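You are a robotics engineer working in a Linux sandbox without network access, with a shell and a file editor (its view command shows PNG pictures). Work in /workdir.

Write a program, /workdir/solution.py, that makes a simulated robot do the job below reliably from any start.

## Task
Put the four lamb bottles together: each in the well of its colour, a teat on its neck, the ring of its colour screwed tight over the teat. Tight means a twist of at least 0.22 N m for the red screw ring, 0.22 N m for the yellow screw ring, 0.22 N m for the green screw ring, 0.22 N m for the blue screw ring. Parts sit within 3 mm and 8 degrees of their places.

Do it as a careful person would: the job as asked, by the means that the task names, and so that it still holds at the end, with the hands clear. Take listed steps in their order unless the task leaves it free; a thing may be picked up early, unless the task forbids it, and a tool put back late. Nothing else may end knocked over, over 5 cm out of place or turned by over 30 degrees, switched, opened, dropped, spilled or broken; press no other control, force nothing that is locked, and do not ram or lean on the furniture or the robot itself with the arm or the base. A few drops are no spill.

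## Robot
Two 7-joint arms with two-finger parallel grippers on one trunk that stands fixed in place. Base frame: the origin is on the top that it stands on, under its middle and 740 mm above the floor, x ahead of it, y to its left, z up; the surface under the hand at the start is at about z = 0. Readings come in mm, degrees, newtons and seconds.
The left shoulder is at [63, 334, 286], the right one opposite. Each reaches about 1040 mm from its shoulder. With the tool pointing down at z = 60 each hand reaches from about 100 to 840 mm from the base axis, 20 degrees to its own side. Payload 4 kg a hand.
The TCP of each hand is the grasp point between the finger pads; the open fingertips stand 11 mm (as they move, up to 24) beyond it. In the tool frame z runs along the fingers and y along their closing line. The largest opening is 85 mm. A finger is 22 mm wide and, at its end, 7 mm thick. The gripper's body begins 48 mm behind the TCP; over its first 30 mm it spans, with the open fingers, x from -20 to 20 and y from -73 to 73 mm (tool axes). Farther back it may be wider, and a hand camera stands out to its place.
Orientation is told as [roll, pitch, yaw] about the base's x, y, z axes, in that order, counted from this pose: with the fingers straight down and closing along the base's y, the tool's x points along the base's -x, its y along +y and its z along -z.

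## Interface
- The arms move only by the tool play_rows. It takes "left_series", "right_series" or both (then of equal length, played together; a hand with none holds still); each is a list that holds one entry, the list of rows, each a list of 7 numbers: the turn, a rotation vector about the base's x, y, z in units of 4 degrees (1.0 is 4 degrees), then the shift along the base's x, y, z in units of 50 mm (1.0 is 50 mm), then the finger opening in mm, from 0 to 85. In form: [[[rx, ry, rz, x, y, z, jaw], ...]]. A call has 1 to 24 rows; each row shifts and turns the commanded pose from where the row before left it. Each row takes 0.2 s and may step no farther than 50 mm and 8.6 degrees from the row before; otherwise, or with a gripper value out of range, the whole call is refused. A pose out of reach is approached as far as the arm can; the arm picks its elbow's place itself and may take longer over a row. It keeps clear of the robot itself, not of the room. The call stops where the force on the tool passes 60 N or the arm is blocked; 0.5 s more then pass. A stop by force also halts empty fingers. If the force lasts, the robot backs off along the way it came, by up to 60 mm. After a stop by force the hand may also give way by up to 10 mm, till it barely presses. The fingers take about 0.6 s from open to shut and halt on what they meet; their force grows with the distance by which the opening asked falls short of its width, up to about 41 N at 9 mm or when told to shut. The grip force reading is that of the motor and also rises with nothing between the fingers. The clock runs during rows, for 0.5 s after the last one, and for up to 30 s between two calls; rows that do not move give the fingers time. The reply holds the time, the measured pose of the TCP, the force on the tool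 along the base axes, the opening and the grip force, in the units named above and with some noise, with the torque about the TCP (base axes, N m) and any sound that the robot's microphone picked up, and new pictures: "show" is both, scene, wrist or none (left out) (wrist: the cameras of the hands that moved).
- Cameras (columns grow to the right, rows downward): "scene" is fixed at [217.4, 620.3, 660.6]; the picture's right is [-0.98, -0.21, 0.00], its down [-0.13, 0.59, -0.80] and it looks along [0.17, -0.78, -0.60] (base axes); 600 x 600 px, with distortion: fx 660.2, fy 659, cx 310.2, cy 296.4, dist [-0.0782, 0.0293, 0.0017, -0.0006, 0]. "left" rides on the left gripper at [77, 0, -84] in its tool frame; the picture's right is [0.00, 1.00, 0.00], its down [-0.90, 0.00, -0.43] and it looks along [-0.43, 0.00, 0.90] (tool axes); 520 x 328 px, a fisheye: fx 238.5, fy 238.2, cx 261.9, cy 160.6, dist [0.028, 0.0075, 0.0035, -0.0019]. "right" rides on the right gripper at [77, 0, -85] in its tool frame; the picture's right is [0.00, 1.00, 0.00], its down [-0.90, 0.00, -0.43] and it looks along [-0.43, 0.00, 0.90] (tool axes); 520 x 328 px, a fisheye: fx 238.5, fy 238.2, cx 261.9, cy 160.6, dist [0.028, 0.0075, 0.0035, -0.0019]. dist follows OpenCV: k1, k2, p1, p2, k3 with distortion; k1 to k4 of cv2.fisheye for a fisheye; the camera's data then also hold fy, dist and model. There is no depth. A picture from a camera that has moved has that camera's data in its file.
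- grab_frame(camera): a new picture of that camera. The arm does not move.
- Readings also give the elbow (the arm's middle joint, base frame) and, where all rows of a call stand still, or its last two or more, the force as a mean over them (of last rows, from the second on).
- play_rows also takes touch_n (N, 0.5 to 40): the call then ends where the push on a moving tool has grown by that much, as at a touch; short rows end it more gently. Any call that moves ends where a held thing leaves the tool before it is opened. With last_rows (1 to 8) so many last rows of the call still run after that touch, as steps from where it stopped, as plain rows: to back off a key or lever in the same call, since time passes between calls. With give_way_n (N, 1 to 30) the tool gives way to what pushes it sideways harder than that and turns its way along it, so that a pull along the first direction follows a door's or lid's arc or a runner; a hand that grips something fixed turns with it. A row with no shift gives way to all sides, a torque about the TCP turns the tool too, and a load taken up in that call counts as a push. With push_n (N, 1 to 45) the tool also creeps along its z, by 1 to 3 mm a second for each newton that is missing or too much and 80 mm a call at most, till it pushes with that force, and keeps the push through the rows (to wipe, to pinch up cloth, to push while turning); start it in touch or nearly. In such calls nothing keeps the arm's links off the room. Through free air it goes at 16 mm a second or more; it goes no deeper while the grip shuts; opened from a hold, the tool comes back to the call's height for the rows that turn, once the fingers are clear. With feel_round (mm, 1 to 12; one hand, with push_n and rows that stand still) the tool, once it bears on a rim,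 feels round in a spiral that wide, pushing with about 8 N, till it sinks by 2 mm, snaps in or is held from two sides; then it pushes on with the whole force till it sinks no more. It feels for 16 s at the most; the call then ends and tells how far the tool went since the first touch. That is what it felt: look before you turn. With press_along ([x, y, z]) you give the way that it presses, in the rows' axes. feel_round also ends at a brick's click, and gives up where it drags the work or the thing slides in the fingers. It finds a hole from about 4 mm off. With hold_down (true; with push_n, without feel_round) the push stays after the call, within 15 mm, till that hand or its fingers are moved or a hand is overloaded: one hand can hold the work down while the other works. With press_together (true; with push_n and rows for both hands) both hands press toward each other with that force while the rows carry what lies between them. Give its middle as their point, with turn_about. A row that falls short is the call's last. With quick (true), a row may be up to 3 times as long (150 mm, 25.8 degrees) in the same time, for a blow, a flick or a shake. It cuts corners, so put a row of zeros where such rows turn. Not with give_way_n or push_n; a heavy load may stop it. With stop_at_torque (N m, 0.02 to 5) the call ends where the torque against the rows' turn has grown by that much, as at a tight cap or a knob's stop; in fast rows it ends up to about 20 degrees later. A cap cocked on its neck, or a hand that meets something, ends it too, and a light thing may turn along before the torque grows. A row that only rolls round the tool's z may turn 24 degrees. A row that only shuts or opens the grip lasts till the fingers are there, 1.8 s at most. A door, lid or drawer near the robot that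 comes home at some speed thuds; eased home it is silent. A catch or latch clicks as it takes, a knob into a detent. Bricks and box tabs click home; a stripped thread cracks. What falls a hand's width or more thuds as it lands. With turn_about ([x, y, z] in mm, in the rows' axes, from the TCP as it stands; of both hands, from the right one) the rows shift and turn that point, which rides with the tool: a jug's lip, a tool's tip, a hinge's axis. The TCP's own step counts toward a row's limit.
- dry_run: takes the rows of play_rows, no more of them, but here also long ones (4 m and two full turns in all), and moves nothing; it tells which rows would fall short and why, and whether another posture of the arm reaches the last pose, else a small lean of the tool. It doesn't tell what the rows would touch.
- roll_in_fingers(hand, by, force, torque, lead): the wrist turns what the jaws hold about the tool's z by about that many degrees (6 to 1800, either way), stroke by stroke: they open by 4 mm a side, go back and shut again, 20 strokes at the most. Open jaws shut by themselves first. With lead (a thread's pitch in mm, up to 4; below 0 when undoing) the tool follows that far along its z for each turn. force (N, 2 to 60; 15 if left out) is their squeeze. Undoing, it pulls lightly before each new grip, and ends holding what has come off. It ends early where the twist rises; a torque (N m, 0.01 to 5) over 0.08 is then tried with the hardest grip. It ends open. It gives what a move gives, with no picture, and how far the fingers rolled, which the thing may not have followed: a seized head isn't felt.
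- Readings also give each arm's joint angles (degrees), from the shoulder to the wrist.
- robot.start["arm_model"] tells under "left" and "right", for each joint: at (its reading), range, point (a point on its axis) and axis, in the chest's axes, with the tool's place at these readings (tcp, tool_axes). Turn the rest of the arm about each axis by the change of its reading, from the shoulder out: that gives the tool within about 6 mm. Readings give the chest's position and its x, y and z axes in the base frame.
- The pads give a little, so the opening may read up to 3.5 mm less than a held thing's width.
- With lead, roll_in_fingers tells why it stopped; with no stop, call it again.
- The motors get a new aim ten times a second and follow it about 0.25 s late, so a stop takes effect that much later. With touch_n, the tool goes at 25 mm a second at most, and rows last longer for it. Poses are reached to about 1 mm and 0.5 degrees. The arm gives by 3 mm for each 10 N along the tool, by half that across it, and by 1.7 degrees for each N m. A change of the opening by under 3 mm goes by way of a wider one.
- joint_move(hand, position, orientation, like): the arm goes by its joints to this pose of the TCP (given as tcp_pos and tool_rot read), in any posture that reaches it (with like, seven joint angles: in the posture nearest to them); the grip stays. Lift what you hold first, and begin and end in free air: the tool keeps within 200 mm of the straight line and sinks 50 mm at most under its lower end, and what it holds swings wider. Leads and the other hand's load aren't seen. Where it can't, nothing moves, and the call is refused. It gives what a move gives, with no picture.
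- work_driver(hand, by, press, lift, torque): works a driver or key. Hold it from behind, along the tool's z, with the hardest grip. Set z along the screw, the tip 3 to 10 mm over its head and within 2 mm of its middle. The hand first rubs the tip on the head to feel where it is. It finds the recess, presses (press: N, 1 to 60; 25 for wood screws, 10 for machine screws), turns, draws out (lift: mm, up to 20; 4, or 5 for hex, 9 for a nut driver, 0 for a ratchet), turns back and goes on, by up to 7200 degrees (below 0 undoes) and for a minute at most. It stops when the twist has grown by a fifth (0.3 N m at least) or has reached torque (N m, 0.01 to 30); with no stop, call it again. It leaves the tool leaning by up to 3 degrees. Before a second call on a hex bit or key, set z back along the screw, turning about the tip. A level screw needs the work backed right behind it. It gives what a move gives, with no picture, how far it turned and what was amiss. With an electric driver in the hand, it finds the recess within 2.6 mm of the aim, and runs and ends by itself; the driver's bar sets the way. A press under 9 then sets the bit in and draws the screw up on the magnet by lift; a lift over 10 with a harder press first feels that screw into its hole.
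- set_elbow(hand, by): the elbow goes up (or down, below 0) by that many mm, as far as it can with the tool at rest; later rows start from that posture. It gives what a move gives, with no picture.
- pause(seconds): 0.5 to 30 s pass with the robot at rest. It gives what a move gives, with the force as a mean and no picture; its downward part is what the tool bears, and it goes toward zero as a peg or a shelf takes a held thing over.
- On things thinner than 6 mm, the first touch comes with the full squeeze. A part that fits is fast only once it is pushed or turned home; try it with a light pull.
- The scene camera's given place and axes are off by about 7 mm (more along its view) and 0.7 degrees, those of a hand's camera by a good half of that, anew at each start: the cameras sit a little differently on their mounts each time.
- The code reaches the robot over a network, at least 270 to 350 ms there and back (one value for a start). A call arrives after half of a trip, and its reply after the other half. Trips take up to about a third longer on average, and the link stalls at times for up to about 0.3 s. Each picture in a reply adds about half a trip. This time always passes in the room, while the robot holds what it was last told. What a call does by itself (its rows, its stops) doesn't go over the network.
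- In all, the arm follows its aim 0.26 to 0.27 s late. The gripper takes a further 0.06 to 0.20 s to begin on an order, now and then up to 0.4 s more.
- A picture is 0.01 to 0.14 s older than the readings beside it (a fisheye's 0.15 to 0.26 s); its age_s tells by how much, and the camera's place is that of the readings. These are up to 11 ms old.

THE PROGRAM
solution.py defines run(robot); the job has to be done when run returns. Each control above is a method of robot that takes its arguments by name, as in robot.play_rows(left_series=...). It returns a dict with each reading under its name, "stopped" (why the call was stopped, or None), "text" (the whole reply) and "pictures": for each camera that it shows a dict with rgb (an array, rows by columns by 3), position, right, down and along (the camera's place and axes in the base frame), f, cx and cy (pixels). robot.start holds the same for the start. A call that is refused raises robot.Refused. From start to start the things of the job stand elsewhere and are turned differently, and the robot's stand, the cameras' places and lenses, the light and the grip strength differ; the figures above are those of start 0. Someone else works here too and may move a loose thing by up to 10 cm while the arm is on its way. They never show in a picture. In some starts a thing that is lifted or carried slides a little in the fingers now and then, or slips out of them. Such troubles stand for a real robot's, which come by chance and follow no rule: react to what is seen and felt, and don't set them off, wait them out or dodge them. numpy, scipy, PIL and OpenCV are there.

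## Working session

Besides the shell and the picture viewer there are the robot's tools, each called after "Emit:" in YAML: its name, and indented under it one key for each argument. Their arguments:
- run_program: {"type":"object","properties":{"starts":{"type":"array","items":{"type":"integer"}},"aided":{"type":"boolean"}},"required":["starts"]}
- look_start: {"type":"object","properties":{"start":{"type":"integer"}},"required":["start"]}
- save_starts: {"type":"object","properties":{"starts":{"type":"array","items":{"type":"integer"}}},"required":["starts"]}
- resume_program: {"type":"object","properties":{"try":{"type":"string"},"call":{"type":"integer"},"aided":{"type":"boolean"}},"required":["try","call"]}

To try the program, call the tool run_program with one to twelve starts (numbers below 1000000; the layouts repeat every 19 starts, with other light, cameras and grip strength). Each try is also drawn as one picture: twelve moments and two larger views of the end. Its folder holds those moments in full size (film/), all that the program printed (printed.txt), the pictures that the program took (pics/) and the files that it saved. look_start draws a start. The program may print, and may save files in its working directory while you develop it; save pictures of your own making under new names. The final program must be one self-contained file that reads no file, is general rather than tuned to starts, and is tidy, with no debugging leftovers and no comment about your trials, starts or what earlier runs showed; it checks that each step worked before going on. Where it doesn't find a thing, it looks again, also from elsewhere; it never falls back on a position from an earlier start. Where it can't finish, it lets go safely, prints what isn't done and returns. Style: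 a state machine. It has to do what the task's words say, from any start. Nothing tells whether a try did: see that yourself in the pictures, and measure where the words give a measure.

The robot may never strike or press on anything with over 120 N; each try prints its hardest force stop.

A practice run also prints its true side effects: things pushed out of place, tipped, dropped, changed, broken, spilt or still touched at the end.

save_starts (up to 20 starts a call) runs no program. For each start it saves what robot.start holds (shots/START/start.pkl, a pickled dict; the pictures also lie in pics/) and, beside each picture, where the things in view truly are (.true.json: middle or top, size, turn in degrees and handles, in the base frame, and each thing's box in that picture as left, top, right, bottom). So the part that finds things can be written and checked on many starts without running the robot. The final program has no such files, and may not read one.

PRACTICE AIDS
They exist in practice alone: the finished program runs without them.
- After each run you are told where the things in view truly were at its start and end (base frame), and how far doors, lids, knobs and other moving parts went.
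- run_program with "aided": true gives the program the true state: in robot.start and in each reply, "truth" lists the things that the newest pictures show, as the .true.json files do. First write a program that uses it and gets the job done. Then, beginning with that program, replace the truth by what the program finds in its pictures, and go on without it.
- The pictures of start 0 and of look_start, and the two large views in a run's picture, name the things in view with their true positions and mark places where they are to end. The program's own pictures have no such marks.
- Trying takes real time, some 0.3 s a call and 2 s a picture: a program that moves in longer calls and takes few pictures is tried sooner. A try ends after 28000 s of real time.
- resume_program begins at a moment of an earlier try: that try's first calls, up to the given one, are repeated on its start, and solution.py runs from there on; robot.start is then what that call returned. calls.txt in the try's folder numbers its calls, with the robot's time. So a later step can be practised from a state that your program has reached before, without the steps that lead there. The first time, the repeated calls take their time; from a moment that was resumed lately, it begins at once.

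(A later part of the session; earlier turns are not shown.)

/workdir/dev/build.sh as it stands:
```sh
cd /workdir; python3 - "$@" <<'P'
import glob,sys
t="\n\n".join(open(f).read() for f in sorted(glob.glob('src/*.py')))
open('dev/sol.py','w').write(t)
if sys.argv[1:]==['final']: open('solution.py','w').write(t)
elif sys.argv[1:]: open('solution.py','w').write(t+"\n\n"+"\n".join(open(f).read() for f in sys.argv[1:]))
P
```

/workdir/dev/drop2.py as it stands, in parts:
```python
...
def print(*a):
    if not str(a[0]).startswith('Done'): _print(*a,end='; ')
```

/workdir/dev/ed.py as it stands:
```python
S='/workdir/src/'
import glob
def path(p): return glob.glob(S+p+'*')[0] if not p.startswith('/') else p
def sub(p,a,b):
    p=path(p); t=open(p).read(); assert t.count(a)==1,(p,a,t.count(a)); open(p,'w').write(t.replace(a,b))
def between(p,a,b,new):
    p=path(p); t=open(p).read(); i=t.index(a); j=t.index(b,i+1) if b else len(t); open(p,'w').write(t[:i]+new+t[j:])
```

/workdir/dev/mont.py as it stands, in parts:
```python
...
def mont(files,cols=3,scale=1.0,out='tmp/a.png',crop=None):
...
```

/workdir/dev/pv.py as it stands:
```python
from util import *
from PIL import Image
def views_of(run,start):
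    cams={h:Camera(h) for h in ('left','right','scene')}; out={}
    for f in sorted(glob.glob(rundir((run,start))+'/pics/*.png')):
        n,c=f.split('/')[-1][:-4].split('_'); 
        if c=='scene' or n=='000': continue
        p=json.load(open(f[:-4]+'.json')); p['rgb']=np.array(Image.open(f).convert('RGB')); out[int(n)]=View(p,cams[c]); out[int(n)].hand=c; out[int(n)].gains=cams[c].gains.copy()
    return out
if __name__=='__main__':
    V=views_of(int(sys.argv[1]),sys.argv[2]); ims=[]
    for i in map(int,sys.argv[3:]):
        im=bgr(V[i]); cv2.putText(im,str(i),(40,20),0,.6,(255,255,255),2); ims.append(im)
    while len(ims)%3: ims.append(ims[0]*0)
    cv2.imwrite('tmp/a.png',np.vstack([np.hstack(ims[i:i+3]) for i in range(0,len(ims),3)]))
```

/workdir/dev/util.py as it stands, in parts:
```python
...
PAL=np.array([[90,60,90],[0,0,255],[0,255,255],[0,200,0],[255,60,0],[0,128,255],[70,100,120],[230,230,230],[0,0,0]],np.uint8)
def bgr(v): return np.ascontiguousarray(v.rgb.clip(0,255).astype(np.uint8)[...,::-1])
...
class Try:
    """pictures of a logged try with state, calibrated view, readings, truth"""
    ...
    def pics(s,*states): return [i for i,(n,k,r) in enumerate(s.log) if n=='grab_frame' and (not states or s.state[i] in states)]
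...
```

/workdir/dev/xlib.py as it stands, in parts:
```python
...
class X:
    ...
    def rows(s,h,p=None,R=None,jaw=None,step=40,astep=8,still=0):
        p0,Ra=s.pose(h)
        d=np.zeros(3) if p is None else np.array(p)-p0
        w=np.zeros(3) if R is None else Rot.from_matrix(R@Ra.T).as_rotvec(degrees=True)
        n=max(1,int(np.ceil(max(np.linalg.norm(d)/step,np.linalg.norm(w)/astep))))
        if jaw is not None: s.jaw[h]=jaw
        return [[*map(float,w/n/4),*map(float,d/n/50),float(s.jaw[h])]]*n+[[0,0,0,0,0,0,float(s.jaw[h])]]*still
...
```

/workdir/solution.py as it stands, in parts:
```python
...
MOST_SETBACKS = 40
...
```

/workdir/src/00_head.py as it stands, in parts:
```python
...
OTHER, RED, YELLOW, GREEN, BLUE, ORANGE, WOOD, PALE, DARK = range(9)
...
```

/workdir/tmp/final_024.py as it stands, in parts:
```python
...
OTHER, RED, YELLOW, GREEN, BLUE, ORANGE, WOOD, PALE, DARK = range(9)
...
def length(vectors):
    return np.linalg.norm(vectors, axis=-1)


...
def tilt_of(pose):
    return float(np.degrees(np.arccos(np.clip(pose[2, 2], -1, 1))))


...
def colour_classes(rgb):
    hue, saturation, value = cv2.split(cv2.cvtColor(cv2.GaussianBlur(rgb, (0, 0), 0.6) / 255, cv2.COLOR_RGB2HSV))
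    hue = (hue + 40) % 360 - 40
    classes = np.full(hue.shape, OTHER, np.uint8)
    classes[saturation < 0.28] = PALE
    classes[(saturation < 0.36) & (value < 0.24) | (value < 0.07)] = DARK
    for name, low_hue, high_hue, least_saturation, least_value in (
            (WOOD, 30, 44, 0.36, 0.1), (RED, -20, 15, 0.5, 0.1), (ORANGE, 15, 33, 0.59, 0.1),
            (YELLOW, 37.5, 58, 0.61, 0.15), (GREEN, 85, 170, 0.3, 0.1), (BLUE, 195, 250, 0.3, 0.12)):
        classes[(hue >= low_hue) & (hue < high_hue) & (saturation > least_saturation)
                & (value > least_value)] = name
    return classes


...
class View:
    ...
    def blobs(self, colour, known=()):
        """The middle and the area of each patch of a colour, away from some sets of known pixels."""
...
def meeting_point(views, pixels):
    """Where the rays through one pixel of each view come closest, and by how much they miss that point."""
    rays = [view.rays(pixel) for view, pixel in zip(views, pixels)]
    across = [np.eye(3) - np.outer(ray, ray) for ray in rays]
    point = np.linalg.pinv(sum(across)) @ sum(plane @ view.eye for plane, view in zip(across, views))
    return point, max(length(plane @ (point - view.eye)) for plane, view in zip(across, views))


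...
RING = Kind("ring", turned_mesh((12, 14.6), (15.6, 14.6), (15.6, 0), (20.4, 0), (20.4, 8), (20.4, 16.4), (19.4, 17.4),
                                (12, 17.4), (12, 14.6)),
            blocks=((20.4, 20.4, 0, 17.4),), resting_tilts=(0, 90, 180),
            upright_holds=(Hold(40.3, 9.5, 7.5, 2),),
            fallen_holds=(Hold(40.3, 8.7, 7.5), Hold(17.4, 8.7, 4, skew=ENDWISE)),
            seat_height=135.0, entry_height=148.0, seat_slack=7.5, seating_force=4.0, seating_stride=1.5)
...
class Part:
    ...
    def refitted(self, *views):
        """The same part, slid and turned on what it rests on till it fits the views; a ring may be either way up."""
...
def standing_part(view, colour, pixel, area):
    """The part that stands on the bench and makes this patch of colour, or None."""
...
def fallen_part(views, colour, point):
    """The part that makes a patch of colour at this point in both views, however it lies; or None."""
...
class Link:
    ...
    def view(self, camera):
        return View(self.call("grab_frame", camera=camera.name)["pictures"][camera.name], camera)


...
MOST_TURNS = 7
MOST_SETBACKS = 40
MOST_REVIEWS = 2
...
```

View /workdir/tmp/a.png

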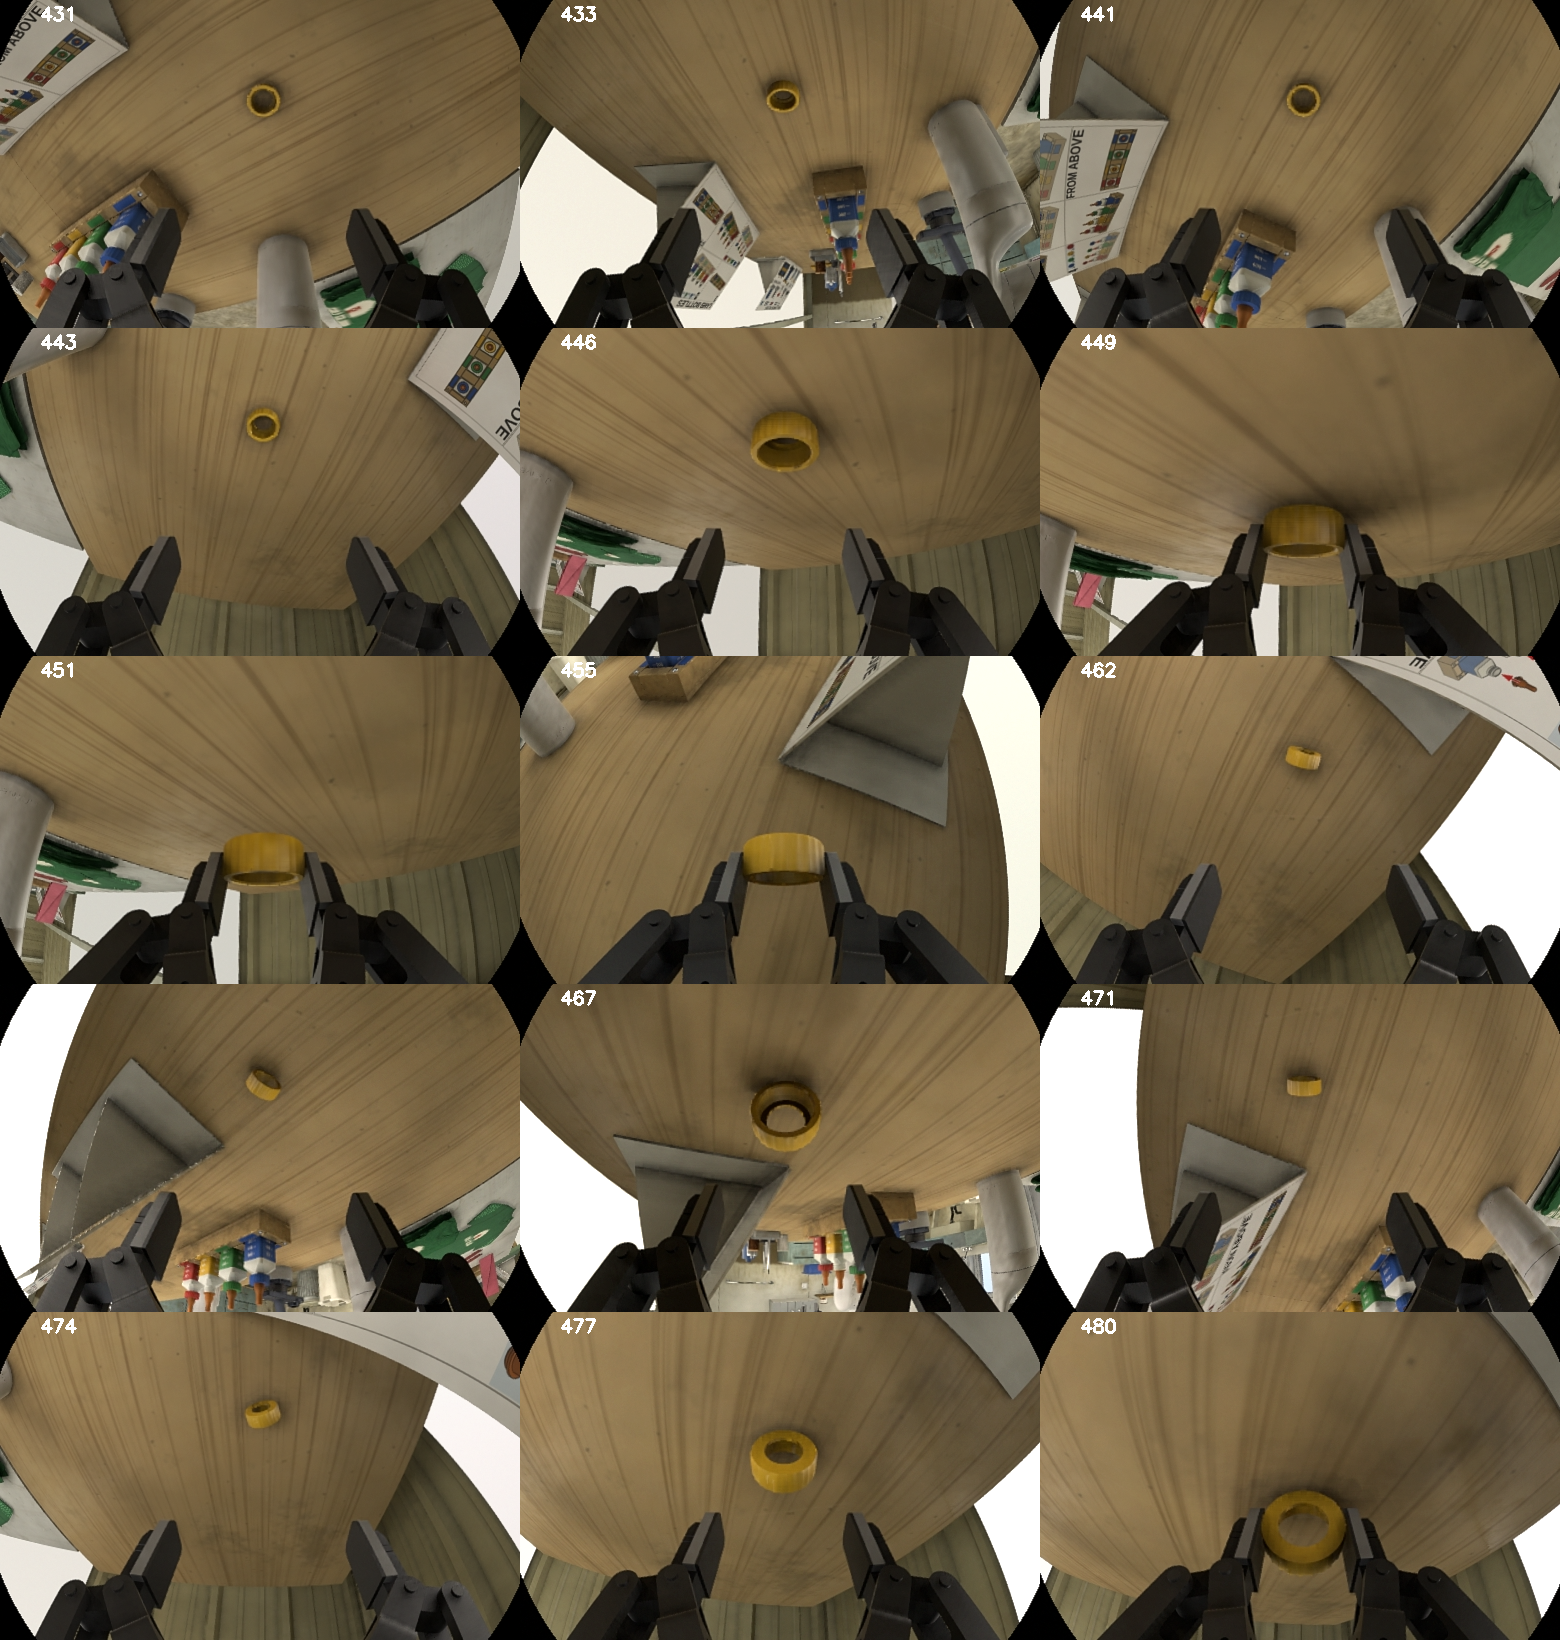

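```bash
cd /workdir && python3 dev/pv.py 24 53 160 164 166 169 175 179 182 187 190
```

```text
(no output)
```

View /workdir/tmp/a.png

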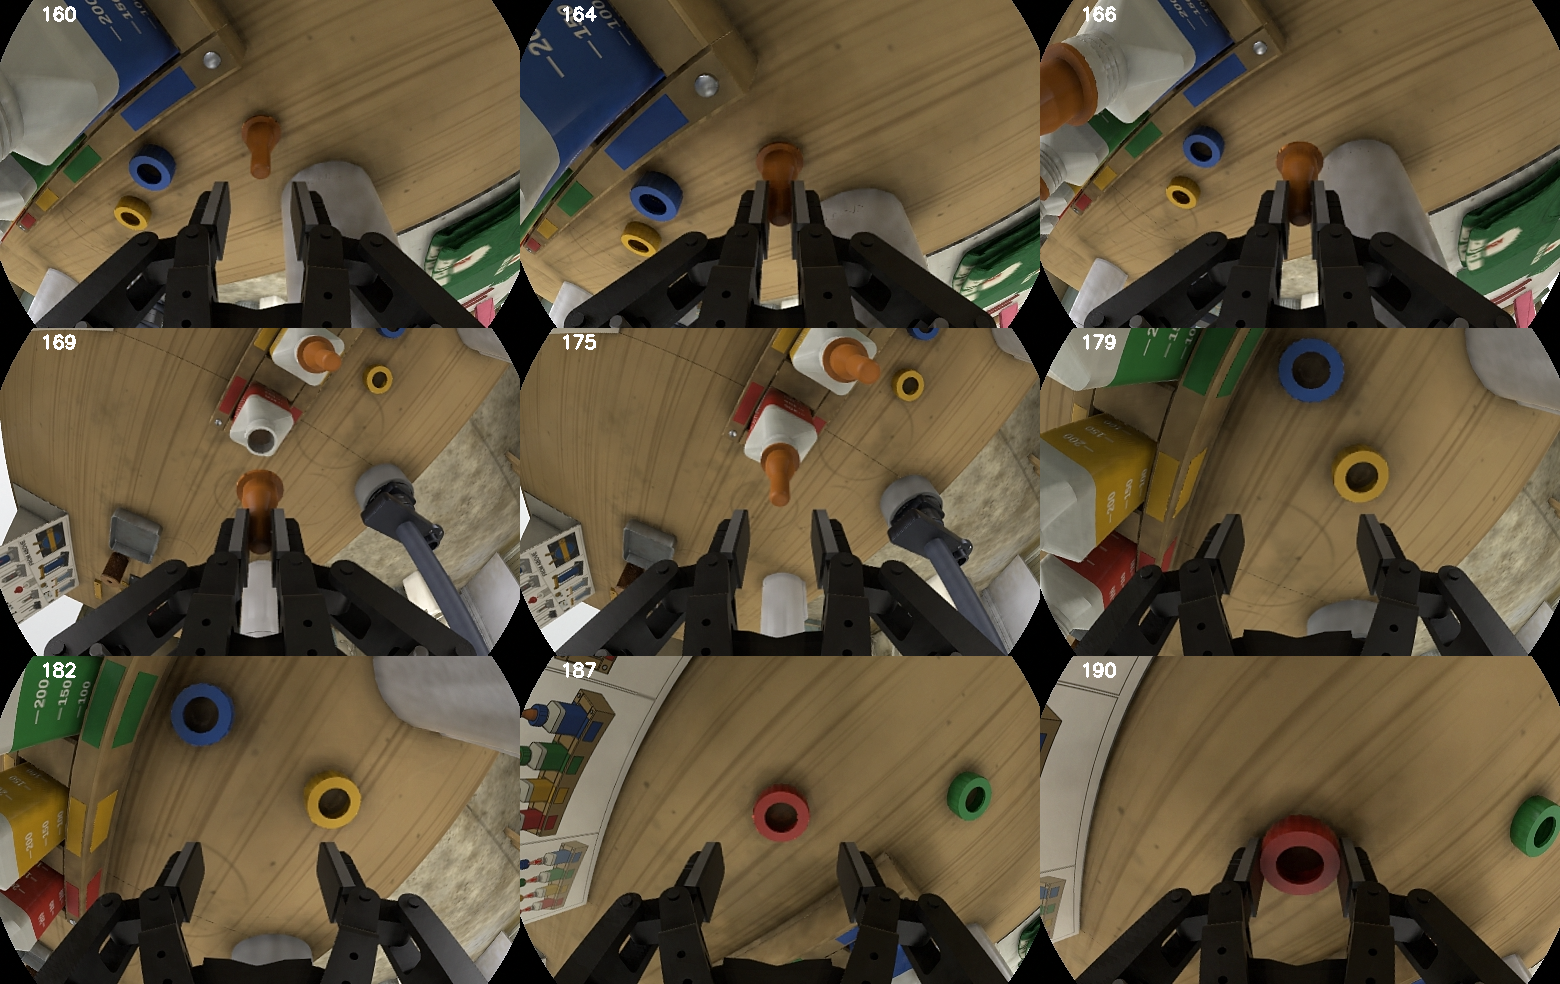

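```bash
cd /workdir && cat > dev/t24.py <<'P'
from pv import *
V=views_of(24,57); rows=[]
for i in (426,437,446,467,477,503,512,521,533,537,542):
    v=V[i]; c=(slice(70,190),slice(203,323)); im=bgr(v)[c]; cl=PAL[v.classes][c]
    a=cv2.resize(np.vstack([im,cl]),None,fx=1.2,fy=1.2,interpolation=cv2.INTER_NEAREST); cv2.putText(a,str(i),(2,12),0,.45,(255,255,255),1); rows.append(a)
cv2.imwrite('tmp/a.png',np.hstack(rows))
for i in (437,467):
    v=V[i]; h,s,val=cv2.split(cv2.cvtColor(cv2.GaussianBlur(v.rgb,(0,0),.6)/255,cv2.COLOR_RGB2HSV))
    print(i,[(y,int(h[y,265]),int(100*s[y,265]),int(100*val[y,265])) for y in range(80,180,5)])
P
python3 dev/t24.py
```

```text
437 [(80, 37, 53, 19), (85, 37, 92, 12), (90, 37, 93, 17), (95, 38, 87, 23), (100, 39, 87, 27), (105, 39, 80, 36), (110, 38, 75, 21), (115, 34, 55, 14), (120, 37, 89, 13), (125, 32, 95, 10), (130, 35, 95, 13), (135, 35, 92, 16), (140, 40, 74, 42), (145, 39, 47, 53), (150, 39, 44, 54), (155, 39, 44, 54), (160, 38, 45, 54), (165, 38, 45, 54), (170, 37, 46, 53), (175, 38, 44, 55)]
467 [(80, 36, 52, 32), (85, 37, 52, 28), (90, 38, 51, 25), (95, 37, 53, 20), (100, 40, 87, 22), (105, 38, 70, 34), (110, 38, 62, 31), (115, 36, 55, 23), (120, 36, 74, 22), (125, 37, 45, 41), (130, 36, 45, 43), (135, 37, 46, 46), (140, 37, 46, 48), (145, 37, 47, 49), (150, 36, 87, 29), (155, 40, 64, 52), (160, 41, 69, 56), (165, 40, 70, 60), (170, 36, 48, 43), (175, 37, 46, 40)]
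```

View /workdir/tmp/a.png

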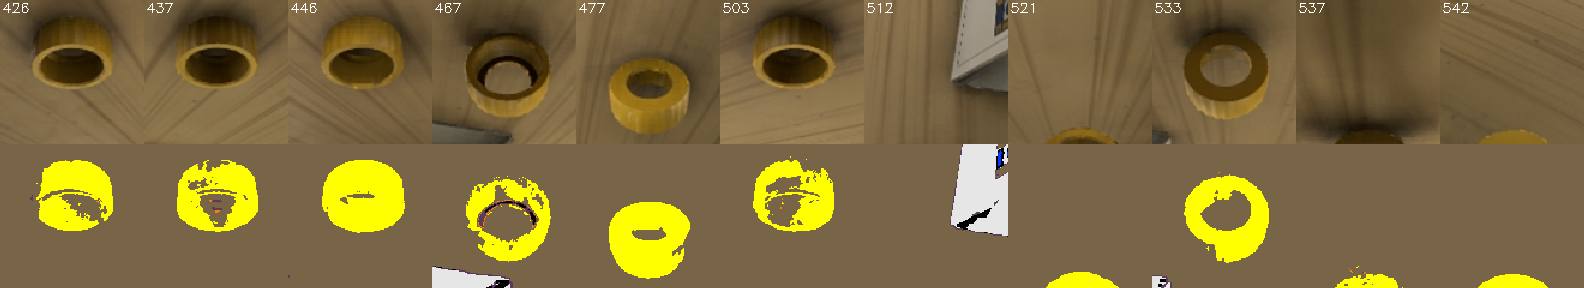

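```bash
cd /workdir && cat > dev/t25.py <<'P'
from pv import *
import os
res=Counter(); crops=[]; N=0
for run,starts in ((24,range(50,62)),(18,range(38,50))):
  for s in starts:
    for i,v in views_of(run,s).items():
        N+=1; h,sa,val=cv2.split(cv2.cvtColor(cv2.GaussianBlur(v.rgb,(0,0),.6)/255,cv2.COLOR_RGB2HSV))
        old=(v.classes==YELLOW).astype(np.uint8); near=cv2.dilate(cv2.morphologyEx(old,cv2.MORPH_OPEN,np.ones((3,3),np.uint8)),np.ones((21,21),np.uint8))>0
        for key in ((34,.72,.08),(34,.8,.08),(35,.76,.1),(35,.8,.1)):
            new=(h>=key[0])&(h<58)&(sa>key[1])&(val>key[2])&(old==0)
            res[key,'near']+=int((new&near).sum())
            m=cv2.morphologyEx((new&~near).astype(np.uint8),cv2.MORPH_OPEN,cv2.getStructuringElement(cv2.MORPH_CROSS,(3,3)))
            _,_,st,mid=cv2.connectedComponentsWithStats(m,connectivity=4)
            for a,c in zip(st[1:,4],mid[1:]):
                if a>=14:
                    res[key,'blobs']+=1
                    if key==(34,.8,.08): crops.append((a,cv2.putText(cv2.getRectSubPix(bgr(v),(120,120),tuple(c)),f'{s}:{i} {a}',(2,12),0,.4,(255,255,255),1)))
print(N,sorted(res.items()))
crops.sort(key=lambda c:-c[0]); mont([c[1] for c in crops[:24]] or [np.zeros((9,9,3),np.uint8)],12)
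P
timeout 570 python3 dev/t25.py
```

```text
1914 [(((34, 0.72, 0.08), 'blobs'), 140), (((34, 0.72, 0.08), 'near'), 88022), (((34, 0.8, 0.08), 'blobs'), 22), (((34, 0.8, 0.08), 'near'), 50793), (((35, 0.76, 0.1), 'blobs'), 29), (((35, 0.76, 0.1), 'near'), 52777), (((35, 0.8, 0.1), 'blobs'), 10), (((35, 0.8, 0.1), 'near'), 40560)]
```

View /workdir/tmp/a.png

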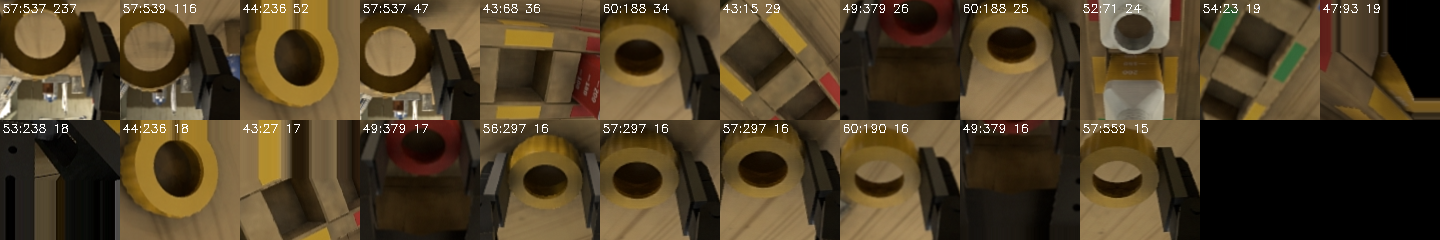

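```bash
cd /workdir && python3 - <<'P'
import sys; sys.path.insert(0,'dev')
from ed import *
sub('10','''            (YELLOW, 37.5, 58, 0.61, 0.15), (GREEN, 85, 170, 0.3, 0.1), (BLUE, 195, 250, 0.3, 0.12)):''',
'''            (YELLOW, 37.5, 58, 0.61, 0.15), (YELLOW, 34, 58, 0.8, 0.09),    # in the light, and in shade
            (GREEN, 85, 170, 0.3, 0.1), (BLUE, 195, 250, 0.3, 0.12)):''')
sub('70','MOST_SETBACKS = 40','MOST_SETBACKS = 60')
P
sh dev/build.sh; cat > dev/t26.py <<'P'
from pv import *
import importlib.util
sp=importlib.util.spec_from_file_location('oldsol','tmp/final_024.py'); old=importlib.util.module_from_spec(sp); sys.modules['oldsol']=old; sp.loader.exec_module(old)
V=views_of(24,57)
for pair,i in (((421,423),426),((431,433),437),((441,443),446),((462,464),467),((471,474),477),((496,499),503),((528,530),533)):
    vs=[V[k] for k in pair]; pt=meeting_point(vs,[min((m for m,a in v.blobs(YELLOW)),key=lambda m:length(m-[262,100])) for v in vs])[0]
    p=fallen_part(vs,YELLOW,pt)
    if p is None: print(i,None); continue
    a=p.refitted(V[i]); V[i].classes=old.colour_classes(V[i].rgb); b=p.refitted(V[i])
    print(i,round(tilt_of(p.pose)),'old %.2f new %.2f'%(b.quality,a.quality),(a.middle-b.middle).round(1))
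rows=[]
for s in range(38,50):
    T=Try(18,s)
    for i in T.pics():
        v=T.view(i)
        if T.state[i] not in ('aim','grip','seat'): continue
        for m,a in v.blobs(YELLOW):
            if a<300 or abs(m[0]-262)>25: continue
            p=standing_part(v,YELLOW,m,a)
            if p is None: continue
            n=p.refitted(v); keep=v.classes; v.classes=old.colour_classes(v.rgb); o=p.refitted(v); v.classes=keep
            rows.append((p.kind is RING,o.quality,n.quality,length(n.middle-o.middle)))
r=np.array(rows)
for k in (0,1): x=r[r[:,0]==k]; print(k,len(x),x.mean(0),x.min(0),x.max(0),(x[:,2]-x[:,1]).min())
P
timeout 570 python3 dev/t26.py
```

```text
426 180 old 0.40 new 0.50 [0.1 0.2 0. ]
437 180 old 0.43 new 0.60 [-0.6  0.2  0. ]
446 180 old 0.68 new 0.65 [-0. -0.  0.]
467 90 old 0.17 new 0.22 [0.1 0.1 0. ]
477 90 old 0.30 new 0.30 [0. 0. 0.]
503 180 old 0.40 new 0.62 [-0.1 -0.   0. ]
533 90 old 0.36 new 0.36 [0. 0. 0.]
0 21 [0.   0.59 0.59 0.  ] [0.   0.43 0.43 0.  ] [0.   0.81 0.81 0.  ] 0.0
1 32 [1.   0.76 0.75 0.12] [1.   0.36 0.42 0.02] [1.   0.95 0.96 0.57] -0.1510936609339708
```

```bash
cd /workdir && sh dev/build.sh final && python3 -c "import solution" && awk 'length>120' solution.py; cp solution.py tmp/final_025.py; diff tmp/final_024.py solution.py
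```

```text
130c130,131
<             (YELLOW, 37.5, 58, 0.61, 0.15), (GREEN, 85, 170, 0.3, 0.1), (BLUE, 195, 250, 0.3, 0.12)):
---
>             (YELLOW, 37.5, 58, 0.61, 0.15), (YELLOW, 34, 58, 0.8, 0.09),    # in the light, and in shade
>             (GREEN, 85, 170, 0.3, 0.1), (BLUE, 195, 250, 0.3, 0.12)):
1600c1601
< MOST_SETBACKS = 40
---
> MOST_SETBACKS = 60
```

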